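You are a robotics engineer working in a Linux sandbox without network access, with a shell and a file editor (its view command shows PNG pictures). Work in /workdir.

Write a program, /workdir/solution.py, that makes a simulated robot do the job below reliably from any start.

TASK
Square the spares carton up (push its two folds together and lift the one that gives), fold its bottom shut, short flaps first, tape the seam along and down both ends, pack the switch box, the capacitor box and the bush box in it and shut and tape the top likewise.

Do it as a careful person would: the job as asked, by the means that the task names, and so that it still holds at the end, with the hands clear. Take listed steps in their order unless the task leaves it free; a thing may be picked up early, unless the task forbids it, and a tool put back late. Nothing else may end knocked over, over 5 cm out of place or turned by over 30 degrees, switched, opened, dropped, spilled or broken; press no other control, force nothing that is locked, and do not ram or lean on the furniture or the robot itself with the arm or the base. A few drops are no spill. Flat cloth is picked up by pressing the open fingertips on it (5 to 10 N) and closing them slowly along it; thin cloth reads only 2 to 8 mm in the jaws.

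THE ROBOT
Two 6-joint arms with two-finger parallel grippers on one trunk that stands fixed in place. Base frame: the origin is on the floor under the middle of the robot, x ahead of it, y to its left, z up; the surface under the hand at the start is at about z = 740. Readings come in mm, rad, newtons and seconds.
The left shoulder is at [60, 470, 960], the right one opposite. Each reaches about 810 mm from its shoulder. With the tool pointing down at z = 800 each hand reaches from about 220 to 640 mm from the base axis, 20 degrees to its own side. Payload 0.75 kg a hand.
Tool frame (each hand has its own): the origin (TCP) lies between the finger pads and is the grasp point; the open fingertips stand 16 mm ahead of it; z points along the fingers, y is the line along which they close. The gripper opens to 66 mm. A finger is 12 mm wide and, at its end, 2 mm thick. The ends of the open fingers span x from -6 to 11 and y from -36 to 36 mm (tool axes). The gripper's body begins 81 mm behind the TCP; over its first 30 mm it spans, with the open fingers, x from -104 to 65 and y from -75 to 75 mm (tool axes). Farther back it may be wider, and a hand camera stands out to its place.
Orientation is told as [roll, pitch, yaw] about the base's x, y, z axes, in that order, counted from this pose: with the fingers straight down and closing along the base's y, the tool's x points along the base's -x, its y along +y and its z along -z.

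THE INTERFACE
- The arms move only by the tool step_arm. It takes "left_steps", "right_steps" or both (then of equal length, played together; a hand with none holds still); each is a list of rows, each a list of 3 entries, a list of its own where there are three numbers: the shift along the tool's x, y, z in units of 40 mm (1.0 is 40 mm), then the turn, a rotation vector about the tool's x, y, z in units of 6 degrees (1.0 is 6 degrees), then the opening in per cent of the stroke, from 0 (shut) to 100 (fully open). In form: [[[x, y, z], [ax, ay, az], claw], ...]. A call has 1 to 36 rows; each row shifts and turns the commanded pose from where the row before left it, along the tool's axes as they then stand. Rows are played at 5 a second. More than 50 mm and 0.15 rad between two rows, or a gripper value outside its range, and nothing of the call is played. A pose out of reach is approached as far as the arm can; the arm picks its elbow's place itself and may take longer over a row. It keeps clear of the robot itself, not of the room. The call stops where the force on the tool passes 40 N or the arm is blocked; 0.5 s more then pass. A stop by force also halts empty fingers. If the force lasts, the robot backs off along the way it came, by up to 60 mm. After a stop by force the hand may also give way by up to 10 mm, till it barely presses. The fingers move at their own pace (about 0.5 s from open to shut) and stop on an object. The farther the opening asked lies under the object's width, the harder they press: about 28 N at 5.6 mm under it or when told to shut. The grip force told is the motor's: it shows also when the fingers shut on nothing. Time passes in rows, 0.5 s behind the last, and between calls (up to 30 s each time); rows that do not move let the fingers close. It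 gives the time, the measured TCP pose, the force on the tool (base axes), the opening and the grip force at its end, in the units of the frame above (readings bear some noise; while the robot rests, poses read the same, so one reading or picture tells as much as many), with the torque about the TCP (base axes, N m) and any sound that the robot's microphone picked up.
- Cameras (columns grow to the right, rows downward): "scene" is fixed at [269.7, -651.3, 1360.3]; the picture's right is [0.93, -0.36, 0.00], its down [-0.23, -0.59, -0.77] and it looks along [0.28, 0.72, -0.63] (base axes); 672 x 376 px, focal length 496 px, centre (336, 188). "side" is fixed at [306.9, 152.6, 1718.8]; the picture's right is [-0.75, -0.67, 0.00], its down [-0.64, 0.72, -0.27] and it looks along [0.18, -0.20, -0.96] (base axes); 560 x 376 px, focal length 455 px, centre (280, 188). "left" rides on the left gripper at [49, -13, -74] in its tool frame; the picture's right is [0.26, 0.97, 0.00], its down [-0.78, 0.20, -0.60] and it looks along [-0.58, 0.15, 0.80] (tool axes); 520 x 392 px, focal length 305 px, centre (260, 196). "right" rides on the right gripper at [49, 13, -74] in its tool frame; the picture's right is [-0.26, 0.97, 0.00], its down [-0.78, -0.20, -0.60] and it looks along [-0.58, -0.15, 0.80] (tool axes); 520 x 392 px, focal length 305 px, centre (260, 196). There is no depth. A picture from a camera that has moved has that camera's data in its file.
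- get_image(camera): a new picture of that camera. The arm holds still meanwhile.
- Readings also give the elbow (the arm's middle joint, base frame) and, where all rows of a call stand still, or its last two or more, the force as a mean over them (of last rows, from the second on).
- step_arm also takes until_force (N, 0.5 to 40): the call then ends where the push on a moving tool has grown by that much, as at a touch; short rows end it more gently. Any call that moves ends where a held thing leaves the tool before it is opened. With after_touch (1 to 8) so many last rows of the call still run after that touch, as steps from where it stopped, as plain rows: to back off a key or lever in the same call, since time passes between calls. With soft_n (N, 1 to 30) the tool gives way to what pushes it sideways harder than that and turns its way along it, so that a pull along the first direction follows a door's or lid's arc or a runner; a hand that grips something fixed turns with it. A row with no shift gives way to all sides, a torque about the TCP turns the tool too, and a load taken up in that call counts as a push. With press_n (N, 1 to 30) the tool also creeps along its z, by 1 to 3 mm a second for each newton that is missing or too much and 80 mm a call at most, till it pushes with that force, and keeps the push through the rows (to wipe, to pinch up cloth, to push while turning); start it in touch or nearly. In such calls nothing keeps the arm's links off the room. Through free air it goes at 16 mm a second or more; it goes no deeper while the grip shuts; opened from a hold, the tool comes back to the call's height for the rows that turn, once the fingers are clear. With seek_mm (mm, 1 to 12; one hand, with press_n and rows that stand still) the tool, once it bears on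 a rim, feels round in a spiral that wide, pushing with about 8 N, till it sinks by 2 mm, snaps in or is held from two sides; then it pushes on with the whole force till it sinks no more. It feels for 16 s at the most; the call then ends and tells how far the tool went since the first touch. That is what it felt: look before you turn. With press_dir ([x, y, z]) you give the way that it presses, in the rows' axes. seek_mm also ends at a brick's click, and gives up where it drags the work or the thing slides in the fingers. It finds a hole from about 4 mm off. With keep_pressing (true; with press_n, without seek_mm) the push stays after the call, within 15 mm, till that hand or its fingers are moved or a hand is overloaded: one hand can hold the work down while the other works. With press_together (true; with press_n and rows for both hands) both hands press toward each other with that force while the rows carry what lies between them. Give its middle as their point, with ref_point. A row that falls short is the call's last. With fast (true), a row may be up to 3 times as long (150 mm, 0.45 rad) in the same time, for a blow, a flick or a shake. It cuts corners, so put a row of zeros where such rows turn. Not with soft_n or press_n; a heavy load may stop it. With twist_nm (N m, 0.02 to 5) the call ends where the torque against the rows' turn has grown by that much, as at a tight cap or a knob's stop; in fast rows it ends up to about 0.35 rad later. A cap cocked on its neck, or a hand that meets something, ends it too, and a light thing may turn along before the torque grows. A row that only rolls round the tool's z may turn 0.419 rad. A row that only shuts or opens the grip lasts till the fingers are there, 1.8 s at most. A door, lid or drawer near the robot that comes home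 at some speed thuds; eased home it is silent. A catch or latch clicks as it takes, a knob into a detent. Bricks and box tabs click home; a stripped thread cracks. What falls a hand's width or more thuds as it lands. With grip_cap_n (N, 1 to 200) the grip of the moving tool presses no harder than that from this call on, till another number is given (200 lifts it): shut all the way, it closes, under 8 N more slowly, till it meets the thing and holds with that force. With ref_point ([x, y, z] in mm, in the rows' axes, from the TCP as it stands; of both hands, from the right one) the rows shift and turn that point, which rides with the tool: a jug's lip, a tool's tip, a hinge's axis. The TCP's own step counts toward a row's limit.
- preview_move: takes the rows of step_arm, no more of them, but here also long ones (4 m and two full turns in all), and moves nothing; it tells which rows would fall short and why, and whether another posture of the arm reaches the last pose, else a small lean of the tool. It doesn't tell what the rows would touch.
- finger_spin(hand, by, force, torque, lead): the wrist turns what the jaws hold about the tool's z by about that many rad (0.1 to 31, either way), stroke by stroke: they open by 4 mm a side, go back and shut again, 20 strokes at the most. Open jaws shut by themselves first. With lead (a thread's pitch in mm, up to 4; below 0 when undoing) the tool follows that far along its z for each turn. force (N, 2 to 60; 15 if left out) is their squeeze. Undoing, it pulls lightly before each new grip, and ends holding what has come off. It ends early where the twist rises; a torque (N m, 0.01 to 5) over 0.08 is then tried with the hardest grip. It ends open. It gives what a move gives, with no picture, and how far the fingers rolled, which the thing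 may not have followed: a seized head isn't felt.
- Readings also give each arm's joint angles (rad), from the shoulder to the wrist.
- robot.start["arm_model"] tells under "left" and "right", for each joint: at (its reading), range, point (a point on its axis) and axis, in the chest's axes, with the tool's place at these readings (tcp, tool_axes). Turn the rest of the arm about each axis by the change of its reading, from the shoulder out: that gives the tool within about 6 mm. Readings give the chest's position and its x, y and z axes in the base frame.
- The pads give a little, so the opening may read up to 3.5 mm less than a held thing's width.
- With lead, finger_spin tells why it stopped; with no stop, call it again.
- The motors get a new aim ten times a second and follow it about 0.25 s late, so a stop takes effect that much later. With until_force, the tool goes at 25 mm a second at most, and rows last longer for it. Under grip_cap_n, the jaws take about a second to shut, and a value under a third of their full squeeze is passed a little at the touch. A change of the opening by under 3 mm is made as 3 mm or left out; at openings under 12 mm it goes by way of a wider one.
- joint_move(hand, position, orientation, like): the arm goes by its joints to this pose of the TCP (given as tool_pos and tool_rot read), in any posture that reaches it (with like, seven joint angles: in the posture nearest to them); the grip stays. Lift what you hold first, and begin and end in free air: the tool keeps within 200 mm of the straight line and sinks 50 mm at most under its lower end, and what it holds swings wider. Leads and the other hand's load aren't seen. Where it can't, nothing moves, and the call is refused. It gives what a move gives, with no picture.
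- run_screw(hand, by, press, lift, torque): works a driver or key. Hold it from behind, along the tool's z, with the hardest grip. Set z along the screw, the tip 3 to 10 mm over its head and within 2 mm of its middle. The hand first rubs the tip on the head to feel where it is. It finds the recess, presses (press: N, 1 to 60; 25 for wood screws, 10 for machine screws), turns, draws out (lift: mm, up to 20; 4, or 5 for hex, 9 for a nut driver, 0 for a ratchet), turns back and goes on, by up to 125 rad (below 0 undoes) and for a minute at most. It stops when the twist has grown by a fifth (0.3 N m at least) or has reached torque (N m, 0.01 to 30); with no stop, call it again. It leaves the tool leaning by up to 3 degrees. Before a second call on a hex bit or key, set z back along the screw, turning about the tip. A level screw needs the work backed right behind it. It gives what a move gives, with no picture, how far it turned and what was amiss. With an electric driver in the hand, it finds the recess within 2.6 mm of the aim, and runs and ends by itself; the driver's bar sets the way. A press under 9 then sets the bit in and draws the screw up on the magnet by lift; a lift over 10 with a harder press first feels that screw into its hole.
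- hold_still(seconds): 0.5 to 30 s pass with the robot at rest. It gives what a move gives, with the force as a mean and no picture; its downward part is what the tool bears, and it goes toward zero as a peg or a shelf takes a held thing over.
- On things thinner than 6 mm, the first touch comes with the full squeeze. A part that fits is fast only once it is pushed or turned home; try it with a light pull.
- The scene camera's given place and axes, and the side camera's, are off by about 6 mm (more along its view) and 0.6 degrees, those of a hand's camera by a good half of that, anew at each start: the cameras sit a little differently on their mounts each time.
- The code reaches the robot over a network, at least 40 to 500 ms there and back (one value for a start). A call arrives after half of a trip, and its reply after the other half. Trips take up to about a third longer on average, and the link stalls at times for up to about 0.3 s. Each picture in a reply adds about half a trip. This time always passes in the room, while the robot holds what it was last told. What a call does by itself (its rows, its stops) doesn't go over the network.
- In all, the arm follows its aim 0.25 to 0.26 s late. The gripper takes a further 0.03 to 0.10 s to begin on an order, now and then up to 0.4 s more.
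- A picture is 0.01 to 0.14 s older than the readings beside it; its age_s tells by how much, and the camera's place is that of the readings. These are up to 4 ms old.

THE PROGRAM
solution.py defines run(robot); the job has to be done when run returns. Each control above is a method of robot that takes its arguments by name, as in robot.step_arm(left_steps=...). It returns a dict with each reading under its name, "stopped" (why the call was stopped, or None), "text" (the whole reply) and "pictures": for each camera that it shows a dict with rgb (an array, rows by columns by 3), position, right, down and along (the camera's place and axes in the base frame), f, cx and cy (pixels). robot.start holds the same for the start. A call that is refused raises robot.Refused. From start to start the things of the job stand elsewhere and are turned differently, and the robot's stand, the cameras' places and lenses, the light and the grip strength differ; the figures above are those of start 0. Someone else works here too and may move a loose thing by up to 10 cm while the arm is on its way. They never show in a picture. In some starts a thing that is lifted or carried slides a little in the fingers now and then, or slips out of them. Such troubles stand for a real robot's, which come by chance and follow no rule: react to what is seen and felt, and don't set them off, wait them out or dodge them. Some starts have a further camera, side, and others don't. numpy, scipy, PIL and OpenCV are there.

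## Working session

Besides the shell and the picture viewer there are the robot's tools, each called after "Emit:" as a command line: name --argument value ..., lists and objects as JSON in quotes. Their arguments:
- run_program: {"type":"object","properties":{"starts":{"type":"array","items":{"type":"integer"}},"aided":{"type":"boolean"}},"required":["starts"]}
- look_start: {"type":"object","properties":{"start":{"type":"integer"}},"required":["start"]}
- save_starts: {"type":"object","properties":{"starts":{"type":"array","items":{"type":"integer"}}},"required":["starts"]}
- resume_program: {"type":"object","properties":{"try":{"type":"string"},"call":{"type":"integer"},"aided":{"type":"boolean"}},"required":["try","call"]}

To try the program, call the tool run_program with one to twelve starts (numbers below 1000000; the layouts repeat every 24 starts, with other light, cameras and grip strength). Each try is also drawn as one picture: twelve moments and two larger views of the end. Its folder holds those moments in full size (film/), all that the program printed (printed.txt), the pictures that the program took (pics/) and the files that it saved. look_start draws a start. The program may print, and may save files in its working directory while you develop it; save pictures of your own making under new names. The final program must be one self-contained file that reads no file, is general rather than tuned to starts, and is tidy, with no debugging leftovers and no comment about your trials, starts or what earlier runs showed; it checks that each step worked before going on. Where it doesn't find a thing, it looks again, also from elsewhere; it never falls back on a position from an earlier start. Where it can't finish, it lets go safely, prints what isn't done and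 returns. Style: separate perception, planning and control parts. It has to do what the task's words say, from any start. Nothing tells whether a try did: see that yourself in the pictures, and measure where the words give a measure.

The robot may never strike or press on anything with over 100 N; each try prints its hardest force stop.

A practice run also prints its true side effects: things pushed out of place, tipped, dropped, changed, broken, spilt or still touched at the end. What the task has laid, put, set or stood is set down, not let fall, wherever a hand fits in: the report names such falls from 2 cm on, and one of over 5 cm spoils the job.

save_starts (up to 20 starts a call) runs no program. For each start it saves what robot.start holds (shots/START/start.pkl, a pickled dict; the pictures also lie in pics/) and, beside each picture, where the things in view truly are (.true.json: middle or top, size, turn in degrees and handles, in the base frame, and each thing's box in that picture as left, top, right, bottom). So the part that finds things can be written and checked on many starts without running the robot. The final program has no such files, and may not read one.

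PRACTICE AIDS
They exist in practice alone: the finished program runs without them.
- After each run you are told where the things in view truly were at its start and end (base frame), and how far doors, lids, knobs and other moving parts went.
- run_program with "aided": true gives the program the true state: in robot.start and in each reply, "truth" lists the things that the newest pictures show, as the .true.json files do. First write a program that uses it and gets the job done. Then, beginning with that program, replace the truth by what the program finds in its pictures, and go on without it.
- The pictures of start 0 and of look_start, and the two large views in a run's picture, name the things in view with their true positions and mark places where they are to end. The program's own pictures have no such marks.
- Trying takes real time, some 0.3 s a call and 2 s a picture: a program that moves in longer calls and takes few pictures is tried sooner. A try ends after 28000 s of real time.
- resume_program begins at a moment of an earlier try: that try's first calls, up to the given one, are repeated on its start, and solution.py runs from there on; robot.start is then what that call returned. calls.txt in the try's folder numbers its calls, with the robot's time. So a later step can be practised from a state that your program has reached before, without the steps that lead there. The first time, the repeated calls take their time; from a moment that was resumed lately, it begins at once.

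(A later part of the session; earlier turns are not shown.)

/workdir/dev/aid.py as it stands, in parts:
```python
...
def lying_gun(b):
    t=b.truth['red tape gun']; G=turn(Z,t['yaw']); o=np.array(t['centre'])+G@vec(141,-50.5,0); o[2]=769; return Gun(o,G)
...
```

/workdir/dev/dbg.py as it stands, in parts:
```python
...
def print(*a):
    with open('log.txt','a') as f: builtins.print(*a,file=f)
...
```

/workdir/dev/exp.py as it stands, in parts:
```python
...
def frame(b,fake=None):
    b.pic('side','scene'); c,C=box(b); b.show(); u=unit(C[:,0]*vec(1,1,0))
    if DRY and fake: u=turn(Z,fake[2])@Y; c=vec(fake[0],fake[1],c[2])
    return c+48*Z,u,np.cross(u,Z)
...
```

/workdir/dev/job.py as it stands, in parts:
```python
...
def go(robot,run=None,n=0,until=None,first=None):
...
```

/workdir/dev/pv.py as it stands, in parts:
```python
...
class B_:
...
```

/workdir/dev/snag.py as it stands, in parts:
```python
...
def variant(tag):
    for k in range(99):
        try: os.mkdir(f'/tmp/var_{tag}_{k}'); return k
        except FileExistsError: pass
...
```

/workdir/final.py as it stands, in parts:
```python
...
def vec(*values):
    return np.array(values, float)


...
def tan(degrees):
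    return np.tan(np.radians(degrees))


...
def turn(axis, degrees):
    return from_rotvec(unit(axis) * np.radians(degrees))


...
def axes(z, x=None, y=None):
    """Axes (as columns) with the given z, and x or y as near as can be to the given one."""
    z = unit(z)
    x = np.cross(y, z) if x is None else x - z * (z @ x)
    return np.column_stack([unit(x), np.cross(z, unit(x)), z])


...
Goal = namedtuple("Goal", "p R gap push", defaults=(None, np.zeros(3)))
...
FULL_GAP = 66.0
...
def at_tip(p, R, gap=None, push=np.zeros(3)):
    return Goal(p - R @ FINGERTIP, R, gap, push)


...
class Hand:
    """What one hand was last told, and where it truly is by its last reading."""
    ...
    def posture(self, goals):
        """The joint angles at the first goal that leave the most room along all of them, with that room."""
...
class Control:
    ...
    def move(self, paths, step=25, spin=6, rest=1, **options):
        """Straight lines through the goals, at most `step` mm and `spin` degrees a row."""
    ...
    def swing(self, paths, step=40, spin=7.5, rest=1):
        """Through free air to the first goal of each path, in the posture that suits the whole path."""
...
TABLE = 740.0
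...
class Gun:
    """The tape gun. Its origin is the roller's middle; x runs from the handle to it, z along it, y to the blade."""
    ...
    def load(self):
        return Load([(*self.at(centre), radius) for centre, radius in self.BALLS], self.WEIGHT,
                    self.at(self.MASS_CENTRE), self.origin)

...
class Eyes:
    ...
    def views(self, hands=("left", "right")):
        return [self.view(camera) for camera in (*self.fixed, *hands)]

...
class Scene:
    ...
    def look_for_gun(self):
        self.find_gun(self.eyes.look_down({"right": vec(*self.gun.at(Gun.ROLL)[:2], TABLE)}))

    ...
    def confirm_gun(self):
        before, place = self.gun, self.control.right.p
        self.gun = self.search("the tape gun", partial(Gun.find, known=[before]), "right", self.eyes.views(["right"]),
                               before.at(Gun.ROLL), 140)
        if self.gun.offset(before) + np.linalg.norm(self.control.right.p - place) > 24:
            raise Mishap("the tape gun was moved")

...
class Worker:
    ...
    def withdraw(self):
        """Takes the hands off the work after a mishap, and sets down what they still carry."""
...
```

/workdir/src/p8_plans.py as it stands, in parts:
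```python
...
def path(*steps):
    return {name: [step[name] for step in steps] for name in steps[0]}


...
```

```bash
cd /workdir; cat dev/job.py; cat dev/stub.py; ls shots | tr '\n' ' '; cat dev/dbg.py | head -120
```

```text
"""the real job with logging, dumps and resuming; the truth (if given) is only logged"""
from aid import *
import dbg,resource
class DEyes(Eyes):
    def view(s,camera):
        if DRY: return s.control.picture(camera)
        v=Eyes.view(s,camera); s.F=getattr(s,'F',set())|s.control.fresh; return v
    def views(s,hands=('left','right')):
        s.F=set(); V=Eyes.views(s,hands); s.control.fresh=s.F
        fs=[f.function for f in __import__('inspect').stack()[1:6] if f.function not in('look_at','look_down','views','<genexpr>','<dictcomp>')]
        if s.calibration: dump(s.control,fs[0]+('_'+fs[1] if fs[0]=='confirm_carton' else ''),V)
        return V
class NB:
    def __init__(s,b): s.truth,s.fresh=b.truth,b.fresh
    def pic(s,*a): pass
class DScene(Scene):
    def survey(s):
        b=s.control
        if DRY:
            for j in s.eyes.SURVEY: b.swing({n:Goal(*h.arm.pose(vec(*j)),66) for n,h in b.hands.items()},rest=3)
            s.eyes.look_down({"left": vec(450, 270, TABLE), "right": vec(450, -350, TABLE)}); s.eyes.look_at(vec(430,-40,740))
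            s.flat=true_flat(b); s.gun=lying_gun(b); s.gun_place=s.gun.handy(18); s.snag=-20; s.boxes={k:true_box(b,k) for k in BOXES}; s.tray=Box.tray_under(s.boxes.values()); print('PLACES',flat_place(s),opening_place(s)); return
        sv=s.eyes.survey
        def survey():
            m,sd=sv(); f=FlatCarton.find(m); b.keep['cal']={n:s.eyes.calibration.errors(n) for n in s.eyes.calibration.slices}
            if 'spares carton' in b.truth:
                t=true_flat(b); a=f.yaw-t.yaw; A=turn(Z,a); b.keep['gauge']=(A,f.middle-A@t.middle,a); print('CAL gauge',f.middle-t.middle,round(a,1))
                b.note(dict(truth=list(b.truth.values())))
            dump(b,'survey',m+sd); s.eyes.calibration=Cal(b.keep['cal']); return m,sd
        s.eyes.survey=survey; Scene.survey(s); del s.eyes.survey
        print('FLAT',I(s.flat.middle[:2]),round(s.flat.yaw,1),round(s.flat.likeness,2)); s.tell_gun(); [s.tell_box(k) for k in BOXES]; b.save(); print('PLACES',flat_place(s),opening_place(s))
    def tell_gun(s):
        g=s.gun; t='red tape gun' in s.control.truth and lying_gun(s.control)
        print('GUN',I(g.origin[:2]),round(bearing(g.frame[:,0]),1),round(g.likeness,2),'snag',s.snag and round(s.snag),*(['err',I((g.origin-t.origin)[:2])] if t else []))
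    def tell_box(s,k,x=None):
        x=x or s.boxes[k]; t=k.name in s.control.truth and true_box(s.control,k)
        print('BOX',k.name,I(x.top),round(x.yaw),round(x.likeness,2),*(['err',I(x.top-t.top),round(wrap(x.yaw-t.yaw,180))] if t else []))
    def look(s):
        if DRY:
            if s.outcomes: s.carton,s.flat,s.outcomes=s.outcomes[0],None,[]; s.taped=s.carton.sealed
            elif s.flat: s.flat=FlatCarton(*flat_place(s)[:2],0)
            s.eyes.look_at(s.carton.centre if s.carton else s.flat.middle,0,s.carton.u if s.taped else 0*Z); return
        Scene.look(s)
        if s.flat: print('SEE flat',I(s.flat.middle[:2]),round(s.flat.yaw,1),round(s.flat.likeness,2))
        else:
            c=s.carton; e=''
            try: t=true_carton(NB(s.control),c); e=f'err {I([c.x-t.x,c.y-t.y,c.yaw-t.yaw,c.shear-t.shear])} {I(np.subtract(c.flaps,t.flaps))}'
            except Exception: pass
            print('SEE',said(c),'closed'*bool(c.closed),'TAPED'*bool(s.taped),f'L{c.likeness:.2f}',e)
        s.control.save()
    def find_gun(s,V):
        if DRY: s.snag=-20; return
        Scene.find_gun(s,V); s.tell_gun()
    def confirm_flat(s): DRY or Scene.confirm_flat(s)
    def confirm_carton(s): DRY or Scene.confirm_carton(s)
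    def confirm_gun(s):
        try: DRY or Scene.confirm_gun(s)
        finally: s.tell_gun()
    def confirm_box(s,k):
        try: DRY or Scene.confirm_box(s,k)
        finally: s.tell_box(k)
    def confirm_packed(s,k):
        if DRY: s.packed.append(s.boxes.pop(k)); return
        Scene.confirm_packed(s,k); s.tell_box(k,s.packed[-1])
    def measure_grip(s):
        if DRY: return
        Scene.measure_grip(s); g=gun_in_hand(42); print('GRIP',I(g.frame.T@(s.held.origin-g.origin)),I(np.degrees(rotvec(g.frame.T@s.held.frame))),round(s.held.likeness,2))
class DWorker(Worker):
    def span(s):
        d=(372 if np.linalg.norm(s.control.right.push)<21.5 else 350) if DRY else Worker.span(s); print('span',round(d)); return d
def setup(robot,run=None,n=0):
    b=Control(robot,run,n)
    if not run: b.keep['fixed']={k:dict(position=v['position']) for k,v in robot.start['pictures'].items() if k not in os.environ.get('NOCAM','')}
    e=DEyes(b,b.keep['fixed']); S=DScene(b,e); b.job=S; b.obstacles=S.obstacles; W=DWorker(b,S)
    if run:
        e.calibration=Cal(b.keep['cal']); S.__dict__.update(b.keep.get('job',{})); S.boxes={k:Box(k,x.top,x.yaw) for k in BOXES for kk,x in S.boxes.items() if kk.name==k.name}; S.hold(S.held); S.carton=S.carton and S.carton.but()
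    return b,S,W
class Enough(Exception): pass
def go(robot,run=None,n=0,until=None,first=None):
    b,S,W=setup(robot,run,n); ns=dbg.next_step
    def step(scene,worker):
        x=ns(scene,worker)
        if x:
            print('STEP',x[0],'from call',b.n,f"t{b.r['t']:.0f}")
            if until and until(x[0],S): raise Enough
        return x
    dbg.next_step=step
    try:
        if not run: S.survey()
        if first: first(b,S,W)
        work_through(S,W); print('DONE',f"t{b.r['t']:.0f}")
    except Enough: pass
    except Exception as e:
        print('FAILED',''.join(traceback.format_exception(e)[-6:]))
    print('CPU',round(time.process_time()),'MB',resource.getrusage(0).ru_maxrss//1024)
import sys; sys.path.insert(0,'/workdir/dev')
from job import *
def run(robot): go(robot)
0 1 10 11 12 13 14 15 16 17 18 19 2 20 21 22 23 3 4 5 6 7 8 9 """development wrapper: loads src/p*.py, logs, keeps the truth and the state for resuming"""
from scipy.optimize import least_squares
import glob,os,pickle,builtins,time,sys,re,traceback
for _f in sorted(glob.glob('/workdir/src/p*.py')): exec(compile(open(_f).read(),_f,'exec'),globals())
Kind.__new__.__defaults__=(0.4,)
np.set_printoptions(precision=1,suppress=True,linewidth=220)
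DRY=os.getcwd().startswith('/tmp/dry')
def print(*a):
    with open('log.txt','a') as f: builtins.print(*a,file=f)
cv2.setNumThreads(1)
def I(v): return '['+' '.join(str(int(round(x))) for x in v)+']'
def load(run,n):
    while not os.path.exists(f:=f'/workdir/runs/{run}/st/{n}.pkl'): n-=1
    d=pickle.load(open(f,'rb'))
    while 'left_tool_pos' not in d['r']:
        n-=1
        if os.path.exists(f:=f'/workdir/runs/{run}/st/{n}.pkl'): d['r']={**pickle.load(open(f,'rb'))['r'],**d['r']}
    return d
_Control=Control
class Control(_Control):
    def __init__(s,robot,run=None,n=0):
        s.heard=''; s.truth={}; s.n=n; s.fresh=set(); s.quiet=False; s.keep={}
        if run:
            d=load(run,n); s.truth=d['truth']; s.robot=robot; s.cameras=['scene','side','left','right']; s.keep=d.get('keep',{})
            s.hands={h:Hand(h,sg,d['r']) for h,sg in SIDES}; s.left,s.right=s.hands['left'],s.hands['right']; s.r=d['r']
            for h,hand in s.hands.items():
                if 'hands' in d: hand.__dict__.update(d['hands'][h]); hand.arm.offsets=d['hands'][h].get('offsets',np.zeros(6)); hand.load=hand.load or Load()
                else: hand.aim=d['cmd'][h]; hand.gap=d['claw'][h]*0.66
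            s.note(d['r'])
        else:
            super().__init__(robot); s.note(robot.start)
        s.obstacles=s.blocks
    def blocks(s):
        B=[block_between((245,-900,700),(1000,900,740)),block_between((-400,-900,700),(160,900,835)),block_between((615,-250,700),(900,160,1005)),block_between((320,190,700),(610,370,780))]
        K=s.keep
        if 'home' in K and not K.get('held'): o,G=K['home']; B.append(Block(o+G@vec(-141,50.5,0),G,vec(154,63,29)))
        x=K.get('fake') or box(s)
        if x and not K.get('flat'):
            import clear; fl={n:t['now'] for n,t in s.truth.items() if 'flap' in n}; fl.update(K.get('flaps',{}))
            for n,o,A,lo,hi in clear.panels(*x,fl): B.append(Block(o+A@(vec(*lo)+hi)/2,A,(vec(*hi)-lo)/2))
        return B
    def note(s,r):
        if 'left_tool_pos' in r: s.r={k:v for k,v in r.items() if k!='pictures'}
        if r.get('truth') is not None:
            s.fresh=set()
            for t in r['truth']:
                k=t['name'].replace('spares carton ',''); t=dict(t); s.truth[k]=t; s.fresh.add(k)
                if 'gauge' in s.keep:
                    A,d,a=s.keep['gauge']
                    for f in ('centre','pivot','top'):
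                        if f in t: t[f]=A@t[f]+d
                    if 'handles' in t: t['handles']=[A@x+d for x in t['handles']]
                    if 'yaw' in t: t['yaw']+=a
        s.save()
    def save(s):
        os.makedirs('st',exist_ok=True)
        if hasattr(s,'job'): s.keep['job']={k:getattr(s.job,k) for k in ('flat','carton','gun','held','boxes','outcomes','packed','taped','tray','snag','gun_place') if hasattr(s.job,k)}
        pickle.dump(dict(truth=s.truth,r=s.r,keep=s.keep,hands={h:{k:v for k,v in x.__dict__.items() if k!='arm'}|{'offsets':x.arm.offsets} for h,x in s.hands.items()}),open(f'st/{s.n}.pkl','wb'))
    def call(s,control,**k):
        r=super().call(control,**k); s.n+=1; s.note(r); s.heard+='rip'*DRY
        if m:=re.search(r'[^\n]*(out of reach|fell short|falls short)[^\n]*',r.get('text','')): print('   SHORT',m.group(0))
        if r.get('stopped'): print('   STOPPED',r['stopped'])
        if m:=re.search(r'[^\n]*(sound|heard)[^\n]*',r.get('text','')): print('   SOUND',m.group(0))
        return r
    def move(s,paths,*a,**k):
        s.wanted={h:g[-1] for h,g in as_paths(paths).items()}; return super().move(paths,*a,**k)
    def swing(s,paths,*a,**k):
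        s.wanted={h:g[0] for h,g in as_paths(paths).items()}; s.swinging=True
        try: super().swing(paths,*a,**k)
        finally: s.swinging=False
    def play(s,plan,rest,**k):
        for h,st in plan.items():
            arm=s.hands[h].arm; p,R=arm.pose(st[-1][0]); w=s.wanted[h]; room=min(arm.room(x[0]) for x in (st[-1:] if getattr(s,'swinging',0) else st))
            if np.linalg.norm(p-w.p)>2 or angle_between(R,w.R)>2.5 or room<0.09: print('   UNREACH',s.n+1,h,I(w.p),I(p-w.p),round(angle_between(R,w.R),1),'room',round(room,2),st[-1][0])
        try: super().play(plan,rest,**k)
        finally: s.save(); s.show(plan)
    def show(s,hs=()):
        t=f"#{s.n} {s.r['t']:.0f}s"
        for h in hs:
            x=s.hands[h]; t+=f" |{h[0]} {I(x.p)} e{I(x.p-s.wanted[h].p)} F{I(x.force)}"+(f" o{x.opening:.0f}" if x.gap<1.5<x.opening else '')
        T=s.truth; f=lambda e:' '.join(f"{T[k]['now']:.0f}" if (k:=f'{w} {e} flap') in s.fresh else '-' for w in ('front','back','left','right'))
        w=[180-T[k]['now'] if k=='back wall' else T[k]['now'] for k in ('left wall','right wall','back wall') if k in s.fresh]
        b=box(s)
        if b: c,C=b; t+=f" || {I(c)} y{np.degrees(np.arctan2(-C[0,0],C[1,0])):.0f} w{I(C[:,2]*100)}"
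        print(t,f"a{w[0] if w else -1:.0f} B[{f('bottom')}] T[{f('top')}]")
    def pic(s,*cams):
        for c in cams: p=s.picture(c)
        return p
def box(b):
    """centre of the wall box and its axes: to the left wall, to the back wall, to the top"""
    T=b.truth; pts={'spares carton':(0,-76.5,0)}
    for e,s in (('top',1),('bottom',-1)):
        pts[f'front {e} flap']=(0,-76.5,48*s); pts[f'back {e} flap']=(0,76.5,48*s); pts[f'left {e} flap']=(111.5,0,44*s); pts[f'right {e} flap']=(-111.5,0,44*s)
    pts.update({'left wall':(111.5,0,0),'right wall':(-111.5,0,0),'back wall':(0,76.5,0)})
    ks=[k for k in pts if k in b.fresh]
    if len(ks)<3: return None
    P=np.array([pts[k] for k in ks],float); Q=np.array([T[k]['pivot' if 'flap' in k else 'centre'] for k in ks])
    if np.linalg.matrix_rank(P-P.mean(0),1)<2: return None
    R=Rotation.align_vectors(Q-Q.mean(0),P-P.mean(0))[0].as_matrix()
    return Q.mean(0)-R@P.mean(0),R
def true_gun(b,G0):
    if 'red tape gun' not in b.fresh: return None
    t=b.truth['red tape gun']; c=np.array(t['centre']); d=np.array(t['handles'][0])-c
    def f(v):
        G=from_rotvec(v)@G0
        return np.r_[G@vec(-93,-17,0.3)-d,1.5*(np.degrees(np.arccos(np.clip(G[2,2],-1,1)))-t['tilt'])*(t['tilt']>5),3*v]
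    G=from_rotvec(least_squares(f,np.zeros(3)+1e-3).x)@G0
    return c+G@vec(141,-50.5,0),G

class Cal:
    def __init__(s,E): s.E=E
    def errors(s,n): return s.E[n]
def true_flat(b):
    t=b.truth['spares carton']; c=vec(*t['centre'])+turn(Z,t['yaw'])@vec(75,0,0); return FlatCarton(c[0],c[1],t['yaw']+90)
def wrapped(f):
    try: f()
    except Exception as e: print('FAILED',''.join(traceback.format_exception(e)[-6:]))
def begin(robot,run=None,n=0):
    b=Control(robot,run,n)
    if run:
```

```bash
cd /workdir; cat runs/076_start21/solution.py; cat runs/077_start21/solution.py; for s in 21 22 23 4 46; do echo == $s; grep -v "^BOX\|^CAL\|^FLAT\|^PLACES" runs/077_start$s/log.txt | cut -c1-75 | tail -n +10 | grep -v "|l" | head -40 | grep "GUN\|lean\|756\|757\|758"; done
```

```text
import sys; sys.path.insert(0,'/workdir/dev')
from snag import *
V=[(-25,2,13,0),(-35,4,13,0),(-50,7,13,0),(-65,9,13,0),(-55,5,13,18),(-42,4,18,0)]
def first(b,S,W):
    if DRY:
        for v in V: free(b,S,W,*v)
        raise Enough
    free(b,S,W,*V[variant('a')%6]); lift(b,S,W)
    raise Enough
def run(robot):
    go(robot,first=first)
import sys; sys.path.insert(0,'/workdir/dev')
from job import *
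def first(b,S,W):
    if DRY: S.snag=12
    for _ in range(4):
        if S.snag>-7:
            print('NOTE lean',lean_behind_roller(b.right,S.gun))
            try: W.free_gun()
            except Mishap as m: print('cut short',m); W.withdraw()
            if DRY and _<2: S.gun=Gun(S.gun.origin+vec(-32,10,0),S.gun.frame); S.snag=3
    W.take_gun(); S.eyes.views(['right']); W.return_gun(); S.look_for_gun()
    raise Enough
def run(robot):
    go(robot,first=first)
== 21
GUN [608 -433] -3.4 0.19 snag 10 err [-4 -5]
GUN [608 -433] -3.4 0.19 snag 10 err [-4 -5]
NOTE lean 2
GUN [612 -428] -1.3 0.24 snag 10 err [0 -1]
#39 94s |r [622 -438 756] e[8 -9 -2] F[10 -3 10] || [453 -32 717] y-0 w[100
GUN [568 -423] -4.7 0.23 snag -1 err [-1 -3]
NOTE lean 14
GUN [570 -420] -3.9 0.18 snag -1 err [0 -1]
#50 122s |r [597 -433 756] e[3 2 -2] F[-2 1 18] || [451 -39 741] y-14 w[94 
GUN [538 -401] -2.9 0.23 snag -32 err [-2 -4]
GUN [539 -395] -1.3 0.21 snag -32 err [0 2]
#61 152s |r [356 -357 758] e[3 1 -3] F[-1 0 2] || [453 -46 746] y-0 w[100 0
#62 155s |r [357 -357 758] e[4 0 -3] F[-2 -1 4] o22 || [453 -46 746] y-0 w[
#72 167s |r [409 -385 758] e[4 2 -3] F[-3 0 1] || [448 -49 732] y-13 w[91 -
GUN [594 -422] -2.4 0.24 snag 25 err [1 1]
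== 22
GUN [607 -434] -0.6 0.31 snag 13 err [-2 -1]
GUN [607 -434] -0.6 0.31 snag 13 err [-2 -1]
NOTE lean 2
GUN [608 -434] -1.1 0.35 snag 13 err [-1 -1]
#39 100s |r [616 -444 757] e[7 -9 -1] F[9 -2 10] || [441 -50 724] y-19 w[88
GUN [568 -417] -1.5 0.32 snag 2 err [-3 -3]
NOTE lean 14
GUN [569 -416] -1.4 0.3 snag 2 err [-1 -2]
#50 127s |r [599 -427 757] e[5 2 -1] F[-3 0 19] || [443 -52 725] y-20 w[90 
GUN [538 -397] 0.0 0.31 snag -18 err [-2 -2]
GUN [539 -396] 0.5 0.27 snag -18 err [-1 -1]
#61 159s |r [355 -363 757] e[3 1 -4] F[-2 -1 2] || [447 -54 732] y-13 w[91 
#62 163s |r [356 -364 757] e[5 0 -4] F[-3 -1 5] o26 || [447 -54 732] y-13 w
GUN [593 -427] 0.6 0.24 snag 34 err [-1 -1]
== 23
GUN [603 -435] -0.6 0.34 snag 10 err [0 0]
GUN [603 -435] -0.6 0.34 snag 10 err [0 0]
NOTE lean 5
GUN [603 -434] -0.8 0.32 snag 10 err [0 1]
#39 95s |r [609 -442 757] e[5 -7 -2] F[7 -2 10] || [448 -51 743] y-4 w[100 
GUN [558 -417] -0.1 0.33 snag -7 err [0 -1]
GUN [557 -416] -0.1 0.34 snag -7 err [-2 0]
#49 118s |r [370 -381 756] e[0 2 -5] F[-1 0 2] || [448 -52 747] y4 w[98 1 2
#50 122s |r [371 -381 756] e[2 1 -5] F[-1 0 4] o26 || [448 -52 747] y4 w[98
GUN [594 -429] -0.5 0.27 snag 28 err [0 1]
== 4
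GUN [608 -414] 0.9 0.3 snag 7 err [0 0]
GUN [608 -414] 0.9 0.3 snag 7 err [0 0]
NOTE lean 2
GUN [607 -415] 0.4 0.35 snag 7 err [-2 -1]
#37 89s |r [637 -425 757] e[3 4 0] F[-7 -1 21] || [455 -45 741] y4 w[90 27 
#39 98s |r [617 -422 758] e[8 -6 0] F[9 -3 10] || [455 -45 741] y4 w[90 27 
GUN [566 -396] 1.7 0.36 snag -11 err [0 2]
GUN [565 -398] 1.1 0.34 snag -11 err [-1 0]
#49 122s |r [378 -365 758] e[1 3 -3] F[-1 -1 2] || [458 -46 749] y22 w[94 3
#50 126s |r [380 -366 757] e[2 2 -4] F[-3 1 3] o22 || [458 -46 749] y22 w[9
GUN [596 -402] 3.3 0.3 snag 20 err [2 3]
== 46
GUN [606 -433] -0.6 0.27 snag 14 err [-2 0]
GUN [606 -433] -0.6 0.27 snag 14 err [-2 0]
NOTE lean 2
GUN [608 -433] -0.7 0.31 snag 14 err [0 0]
GUN [565 -416] -1.8 0.28 snag 4 err [-1 -1]
NOTE lean 14
GUN [566 -414] -1.6 0.29 snag 4 err [0 1]
GUN [531 -395] -0.6 0.29 snag -18 err [-1 0]
GUN [531 -394] -0.4 0.29 snag -18 err [0 1]
#61 151s |r [346 -358 757] e[2 1 -4] F[-2 0 1] || [450 -54 735] y-4 w[99 -1
#62 154s |r [348 -357 757] e[4 2 -4] F[-2 0 2] o22 || [450 -54 735] y-4 w[9
#72 167s |r [405 -396 758] e[4 1 -3] F[1 0 1] || [452 -51 727] y-0 w[100 -1
GUN [589 -423] 0.1 0.24 snag 37 err [-2 -1]
```

```bash
cd /workdir; cat > /tmp/l.py <<'E'
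import sys; sys.path.insert(0,'/workdir/dev')
from pv import *
import json
def br(gun, lean, tilt, gap, height, force=0, back=0):
    ahead = turn(Z, -26) @ gun.frame[:, 0]; side=np.cross(Z,ahead)
    R = axes(-Z - ahead * tan(lean)+side*tan(tilt), y=ahead)
    R = turn(ahead,tilt)@axes(-Z - ahead * tan(lean), y=ahead)
    pin = vec(*gun.origin[:2], TABLE + 1 + height) + (35 - 0.5 * lean - back) * ahead
    return Goal(pin - R @ vec(0, gap / 2 + 1, 16), R, gap, -force * Z)
for s in (0,3,4,16,21,22,23):
    st=pickle.load(open(f'/workdir/shots/{s}/start.pkl','rb')); T={}
    for f in glob.glob(f'/workdir/shots/{s}/**/*.true.json',recursive=True):
        j=json.load(open(f)); j=j if isinstance(j,list) else j.get('things',j)
        for t in j: T[t['name']]=t
    b=B_(dict(alltruth=T,truth=T)); g=lying_gun(b); h=Hand('right',-1,st)
    print(s,I(g.origin),round(g.yaw),[next((l for l in range(24,-6,-1) if h.posture([br(g,l,t,6,0)]*2)[0]>0.07),None) for t in (0,8,12,16,20,25)],{k:v for k,v in T.get('work shorts',{}).items() if k in('centre','top','size','yaw')})
E
python3 /tmp/l.py
```

```text
Traceback (most recent call last):
  File "/tmp/l.py", line 15, in <module>
    b=B_(dict(alltruth=T,truth=T)); g=lying_gun(b); h=Hand('right',-1,st)
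                                      ~~~~~~~~~^^^
  File "/workdir/dev/aid.py", line 23, in lying_gun
    t=b.truth['red tape gun']; G=turn(Z,t['yaw']); o=np.array(t['centre'])+G@vec(141,-50.5,0); o[2]=769; return Gun(o,G)
      ~~~~~~~^^^^^^^^^^^^^^^^
KeyError: 'red tape gun'
```

```bash
cd /workdir; cat dev/snag.py; cat > /tmp/l.py <<'E'
import sys; sys.path.insert(0,'/workdir/dev')
from pv import *
def br(gun, lean, tilt, gap, height, force=0, back=0):
    ahead = turn(Z, -26) @ gun.frame[:, 0]
    R = turn(ahead,tilt)@axes(-Z - ahead * tan(lean), y=ahead)
    pin = vec(*gun.origin[:2], TABLE + 1 + height) + (35 - 0.5 * lean - back) * ahead
    return Goal(pin - R @ vec(0, gap / 2 + 1, 16), R, gap, -force * Z)
st=pickle.load(open(f'/workdir/shots/0/start.pkl','rb')); h=Hand('right',-1,st)
for x,y,a in ((612,-428,-1.3),(608,-434,-1),(603,-434,-1),(607,-415,0.4),(604,-394,-2.5),(595,-372,5.7),(568,-420,-3)):
    g=Gun(vec(x,y,769),turn(Z,a))
    print(x,y,[next((l for l in range(24,-6,-1) if h.posture([br(g,l,t,6,0)]*2)[0]>0.07),None) for t in (0,8,12,16,20,25)])
E
python3 /tmp/l.py
```

```text
from job import *
def variant(tag):
    for k in range(99):
        try: os.mkdir(f'/tmp/var_{tag}_{k}'); return k
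        except FileExistsError: pass
def spreader(gun,a,lean,gap,height,force=0,drag=0,cam=1,back=0):
    e=turn(Z,a)@gun.frame[:,0]
    R=axes(-Z-e*tan(lean),y=cam*e)
    pin=vec(*gun.origin[:2],TABLE+1+height)+e*(33+drag-back)
    return Goal(pin-R@vec(0,cam*(gap/2+1),16),R,gap,-force*Z)
def free(b,S,W,a,lean,force,drag,end=58):
    S.find_gun(S.eyes.look_down({'right':S.gun.at(Gun.ROLL/2)*(1,1,0)+TABLE*Z}))
    g=S.gun
    opts={cam:b.right.posture([spreader(g,a,lean,6,0,cam=cam),spreader(g,a,lean,66,0,drag=drag,cam=cam)])[0] for cam in (1,-1)}
    cam=max(opts,key=opts.get); print('NOTE',a,lean,force,drag,opts)
    h=lambda *x,**k: {'right':spreader(g,a,lean,*x,cam=cam,**k)}
    b.swing(path(h(66,100,back=50),h(6,0),h(66,0)))
    S.eyes.views(['right'])
    b.move(path(h(6,65),h(6,25)),12)
    b.move(path(h(6,10),h(6,0,2),h(6,0,force)),5,rest=2)
    S.eyes.views(['right'])
    for G in (np.arange(13,36,3.2),np.arange(38.5,end+1,3.2)):
        b.move(path(*[h(gp,0,force,drag*(gp-6)/50) for gp in G for _ in (0,1)]),5,rest=4)
        S.eyes.views(['right'])
    b.move(path(h(end-12,0,force/2,drag),h(end-12,15,0,drag),h(end-12,80,0,drag)),10)
    S.find_gun(S.eyes.look_down({'right':S.gun.at(Gun.ROLL/2)*(1,1,0)+TABLE*Z}))
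def lift(b,S,W):
    W.take_gun(); S.eyes.views(['right']); W.return_gun()
    S.find_gun(S.eyes.look_down({'right':vec(520,-380,740)}))
612 -428 [2, 7, 9, 10, 11, 12]
608 -434 [4, 8, 10, 11, 12, 13]
603 -434 [5, 10, 11, 13, 14, 15]
607 -415 [3, 8, 10, 11, 12, 13]
604 -394 [4, 10, 12, 14, 15, 17]
595 -372 [5, 10, 11, 13, 14, 15]
568 -420 [17, 21, 23, 24, 24, 24]
```

```bash
cd /workdir; rm -rf /tmp/var_b_*; cat > solution.py <<'E'
import sys; sys.path.insert(0,'/workdir/dev')
from snag import *
V=[(0,27),(14,15),(14,25),(22,22)]
def br(gun, lean, tilt, gap, height, force=0, back=0):
    ahead = turn(Z, -26) @ gun.frame[:, 0]
    R = turn(ahead,tilt)@axes(-Z - ahead * tan(lean), y=ahead)
    pin = vec(*gun.origin[:2], TABLE + 1 + height+0.08*tilt) + (35 - 0.5 * lean - back) * ahead + 0.25*tilt*np.cross(Z,ahead)
    return Goal(pin - R @ vec(0, gap / 2 + 1, 16), R, gap, -force * Z)
def cloth(b,tag):
    t=b.truth.get('work shorts')
    print('CLOTH',tag,'work shorts' in b.fresh,t and {k:np.round(v,0).tolist() for k,v in t.items() if k in ('centre','top','handles','yaw')})
def free2(b,S,W,tilt,F):
    lean=next((l for l in (14,12,10,8,5) if b.right.posture([br(S.gun,l,tilt,6,0)]*2)[0]>0.07),2)
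    print('NOTE tilt',tilt,'force',F,'lean',lean)
    hand=lambda *how:{'right':br(S.gun,lean,tilt,*how)}
    b.swing(path(hand(FULL_GAP, 130, 0, 85), hand(6, 0), hand(FULL_GAP, 0)))
    S.confirm_gun()
    b.move(path(hand(6, 70), hand(6, 25)), 14)
    b.move(path(hand(6, 10), hand(6, 0, 2), hand(6, 0, F)), 5, rest=2)
    gaps = np.arange(13, min(S.snag + 56, FULL_GAP), 3.3)
    b.move(path(*[hand(gap, 0, F) for gap in np.repeat(gaps, 2)]), rest=5)
    S.eyes.views(['right'])
    b.move(path(hand(gaps[-4], 0, 6), hand(gaps[-4], 15), hand(gaps[-4], 80)), 10)
    S.look_for_gun(); cloth(b,'after')
def back(b,S,W):
    o=S.gun.origin; p=vec(o[0]+55,o[1]-25,TABLE+1); R=axes(-Z,y=Y)
    h=lambda dx,up,f=0:{'right':at_tip(p+vec(dx,0,up),R,40,-f*Z)}
    b.swing(path(h(-40,110),h(0,0),h(25,0)))
    b.move(path(h(0,70),h(0,12)),14); b.move(path(h(0,0,2),h(0,0,7)),5); b.move(h(28,0,7),4,rest=2); b.move(path(h(28,15),h(0,90)),12)
    S.look_for_gun(); cloth(b,'pushed')
def first(b,S,W):
    v=V[variant('b')%4]; cloth(b,'start')
    for _ in range(3):
        if S.snag>-7:
            try: free2(b,S,W,*v)
            except Mishap as m: print('cut short',m); W.withdraw()
    back(b,S,W)
    raise Enough
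def run(robot):
    go(robot,first=first)
E
cat tools/d.sh
```

```text
#!/bin/bash
timeout 400 python3 /workdir/tools/dry.py $1 $2 2>&1 | sed 's/#[0-9]* //g' | grep . | grep -v "${X:-table:[89]$}" | tail -${N:-14} | cut -c1-200
```

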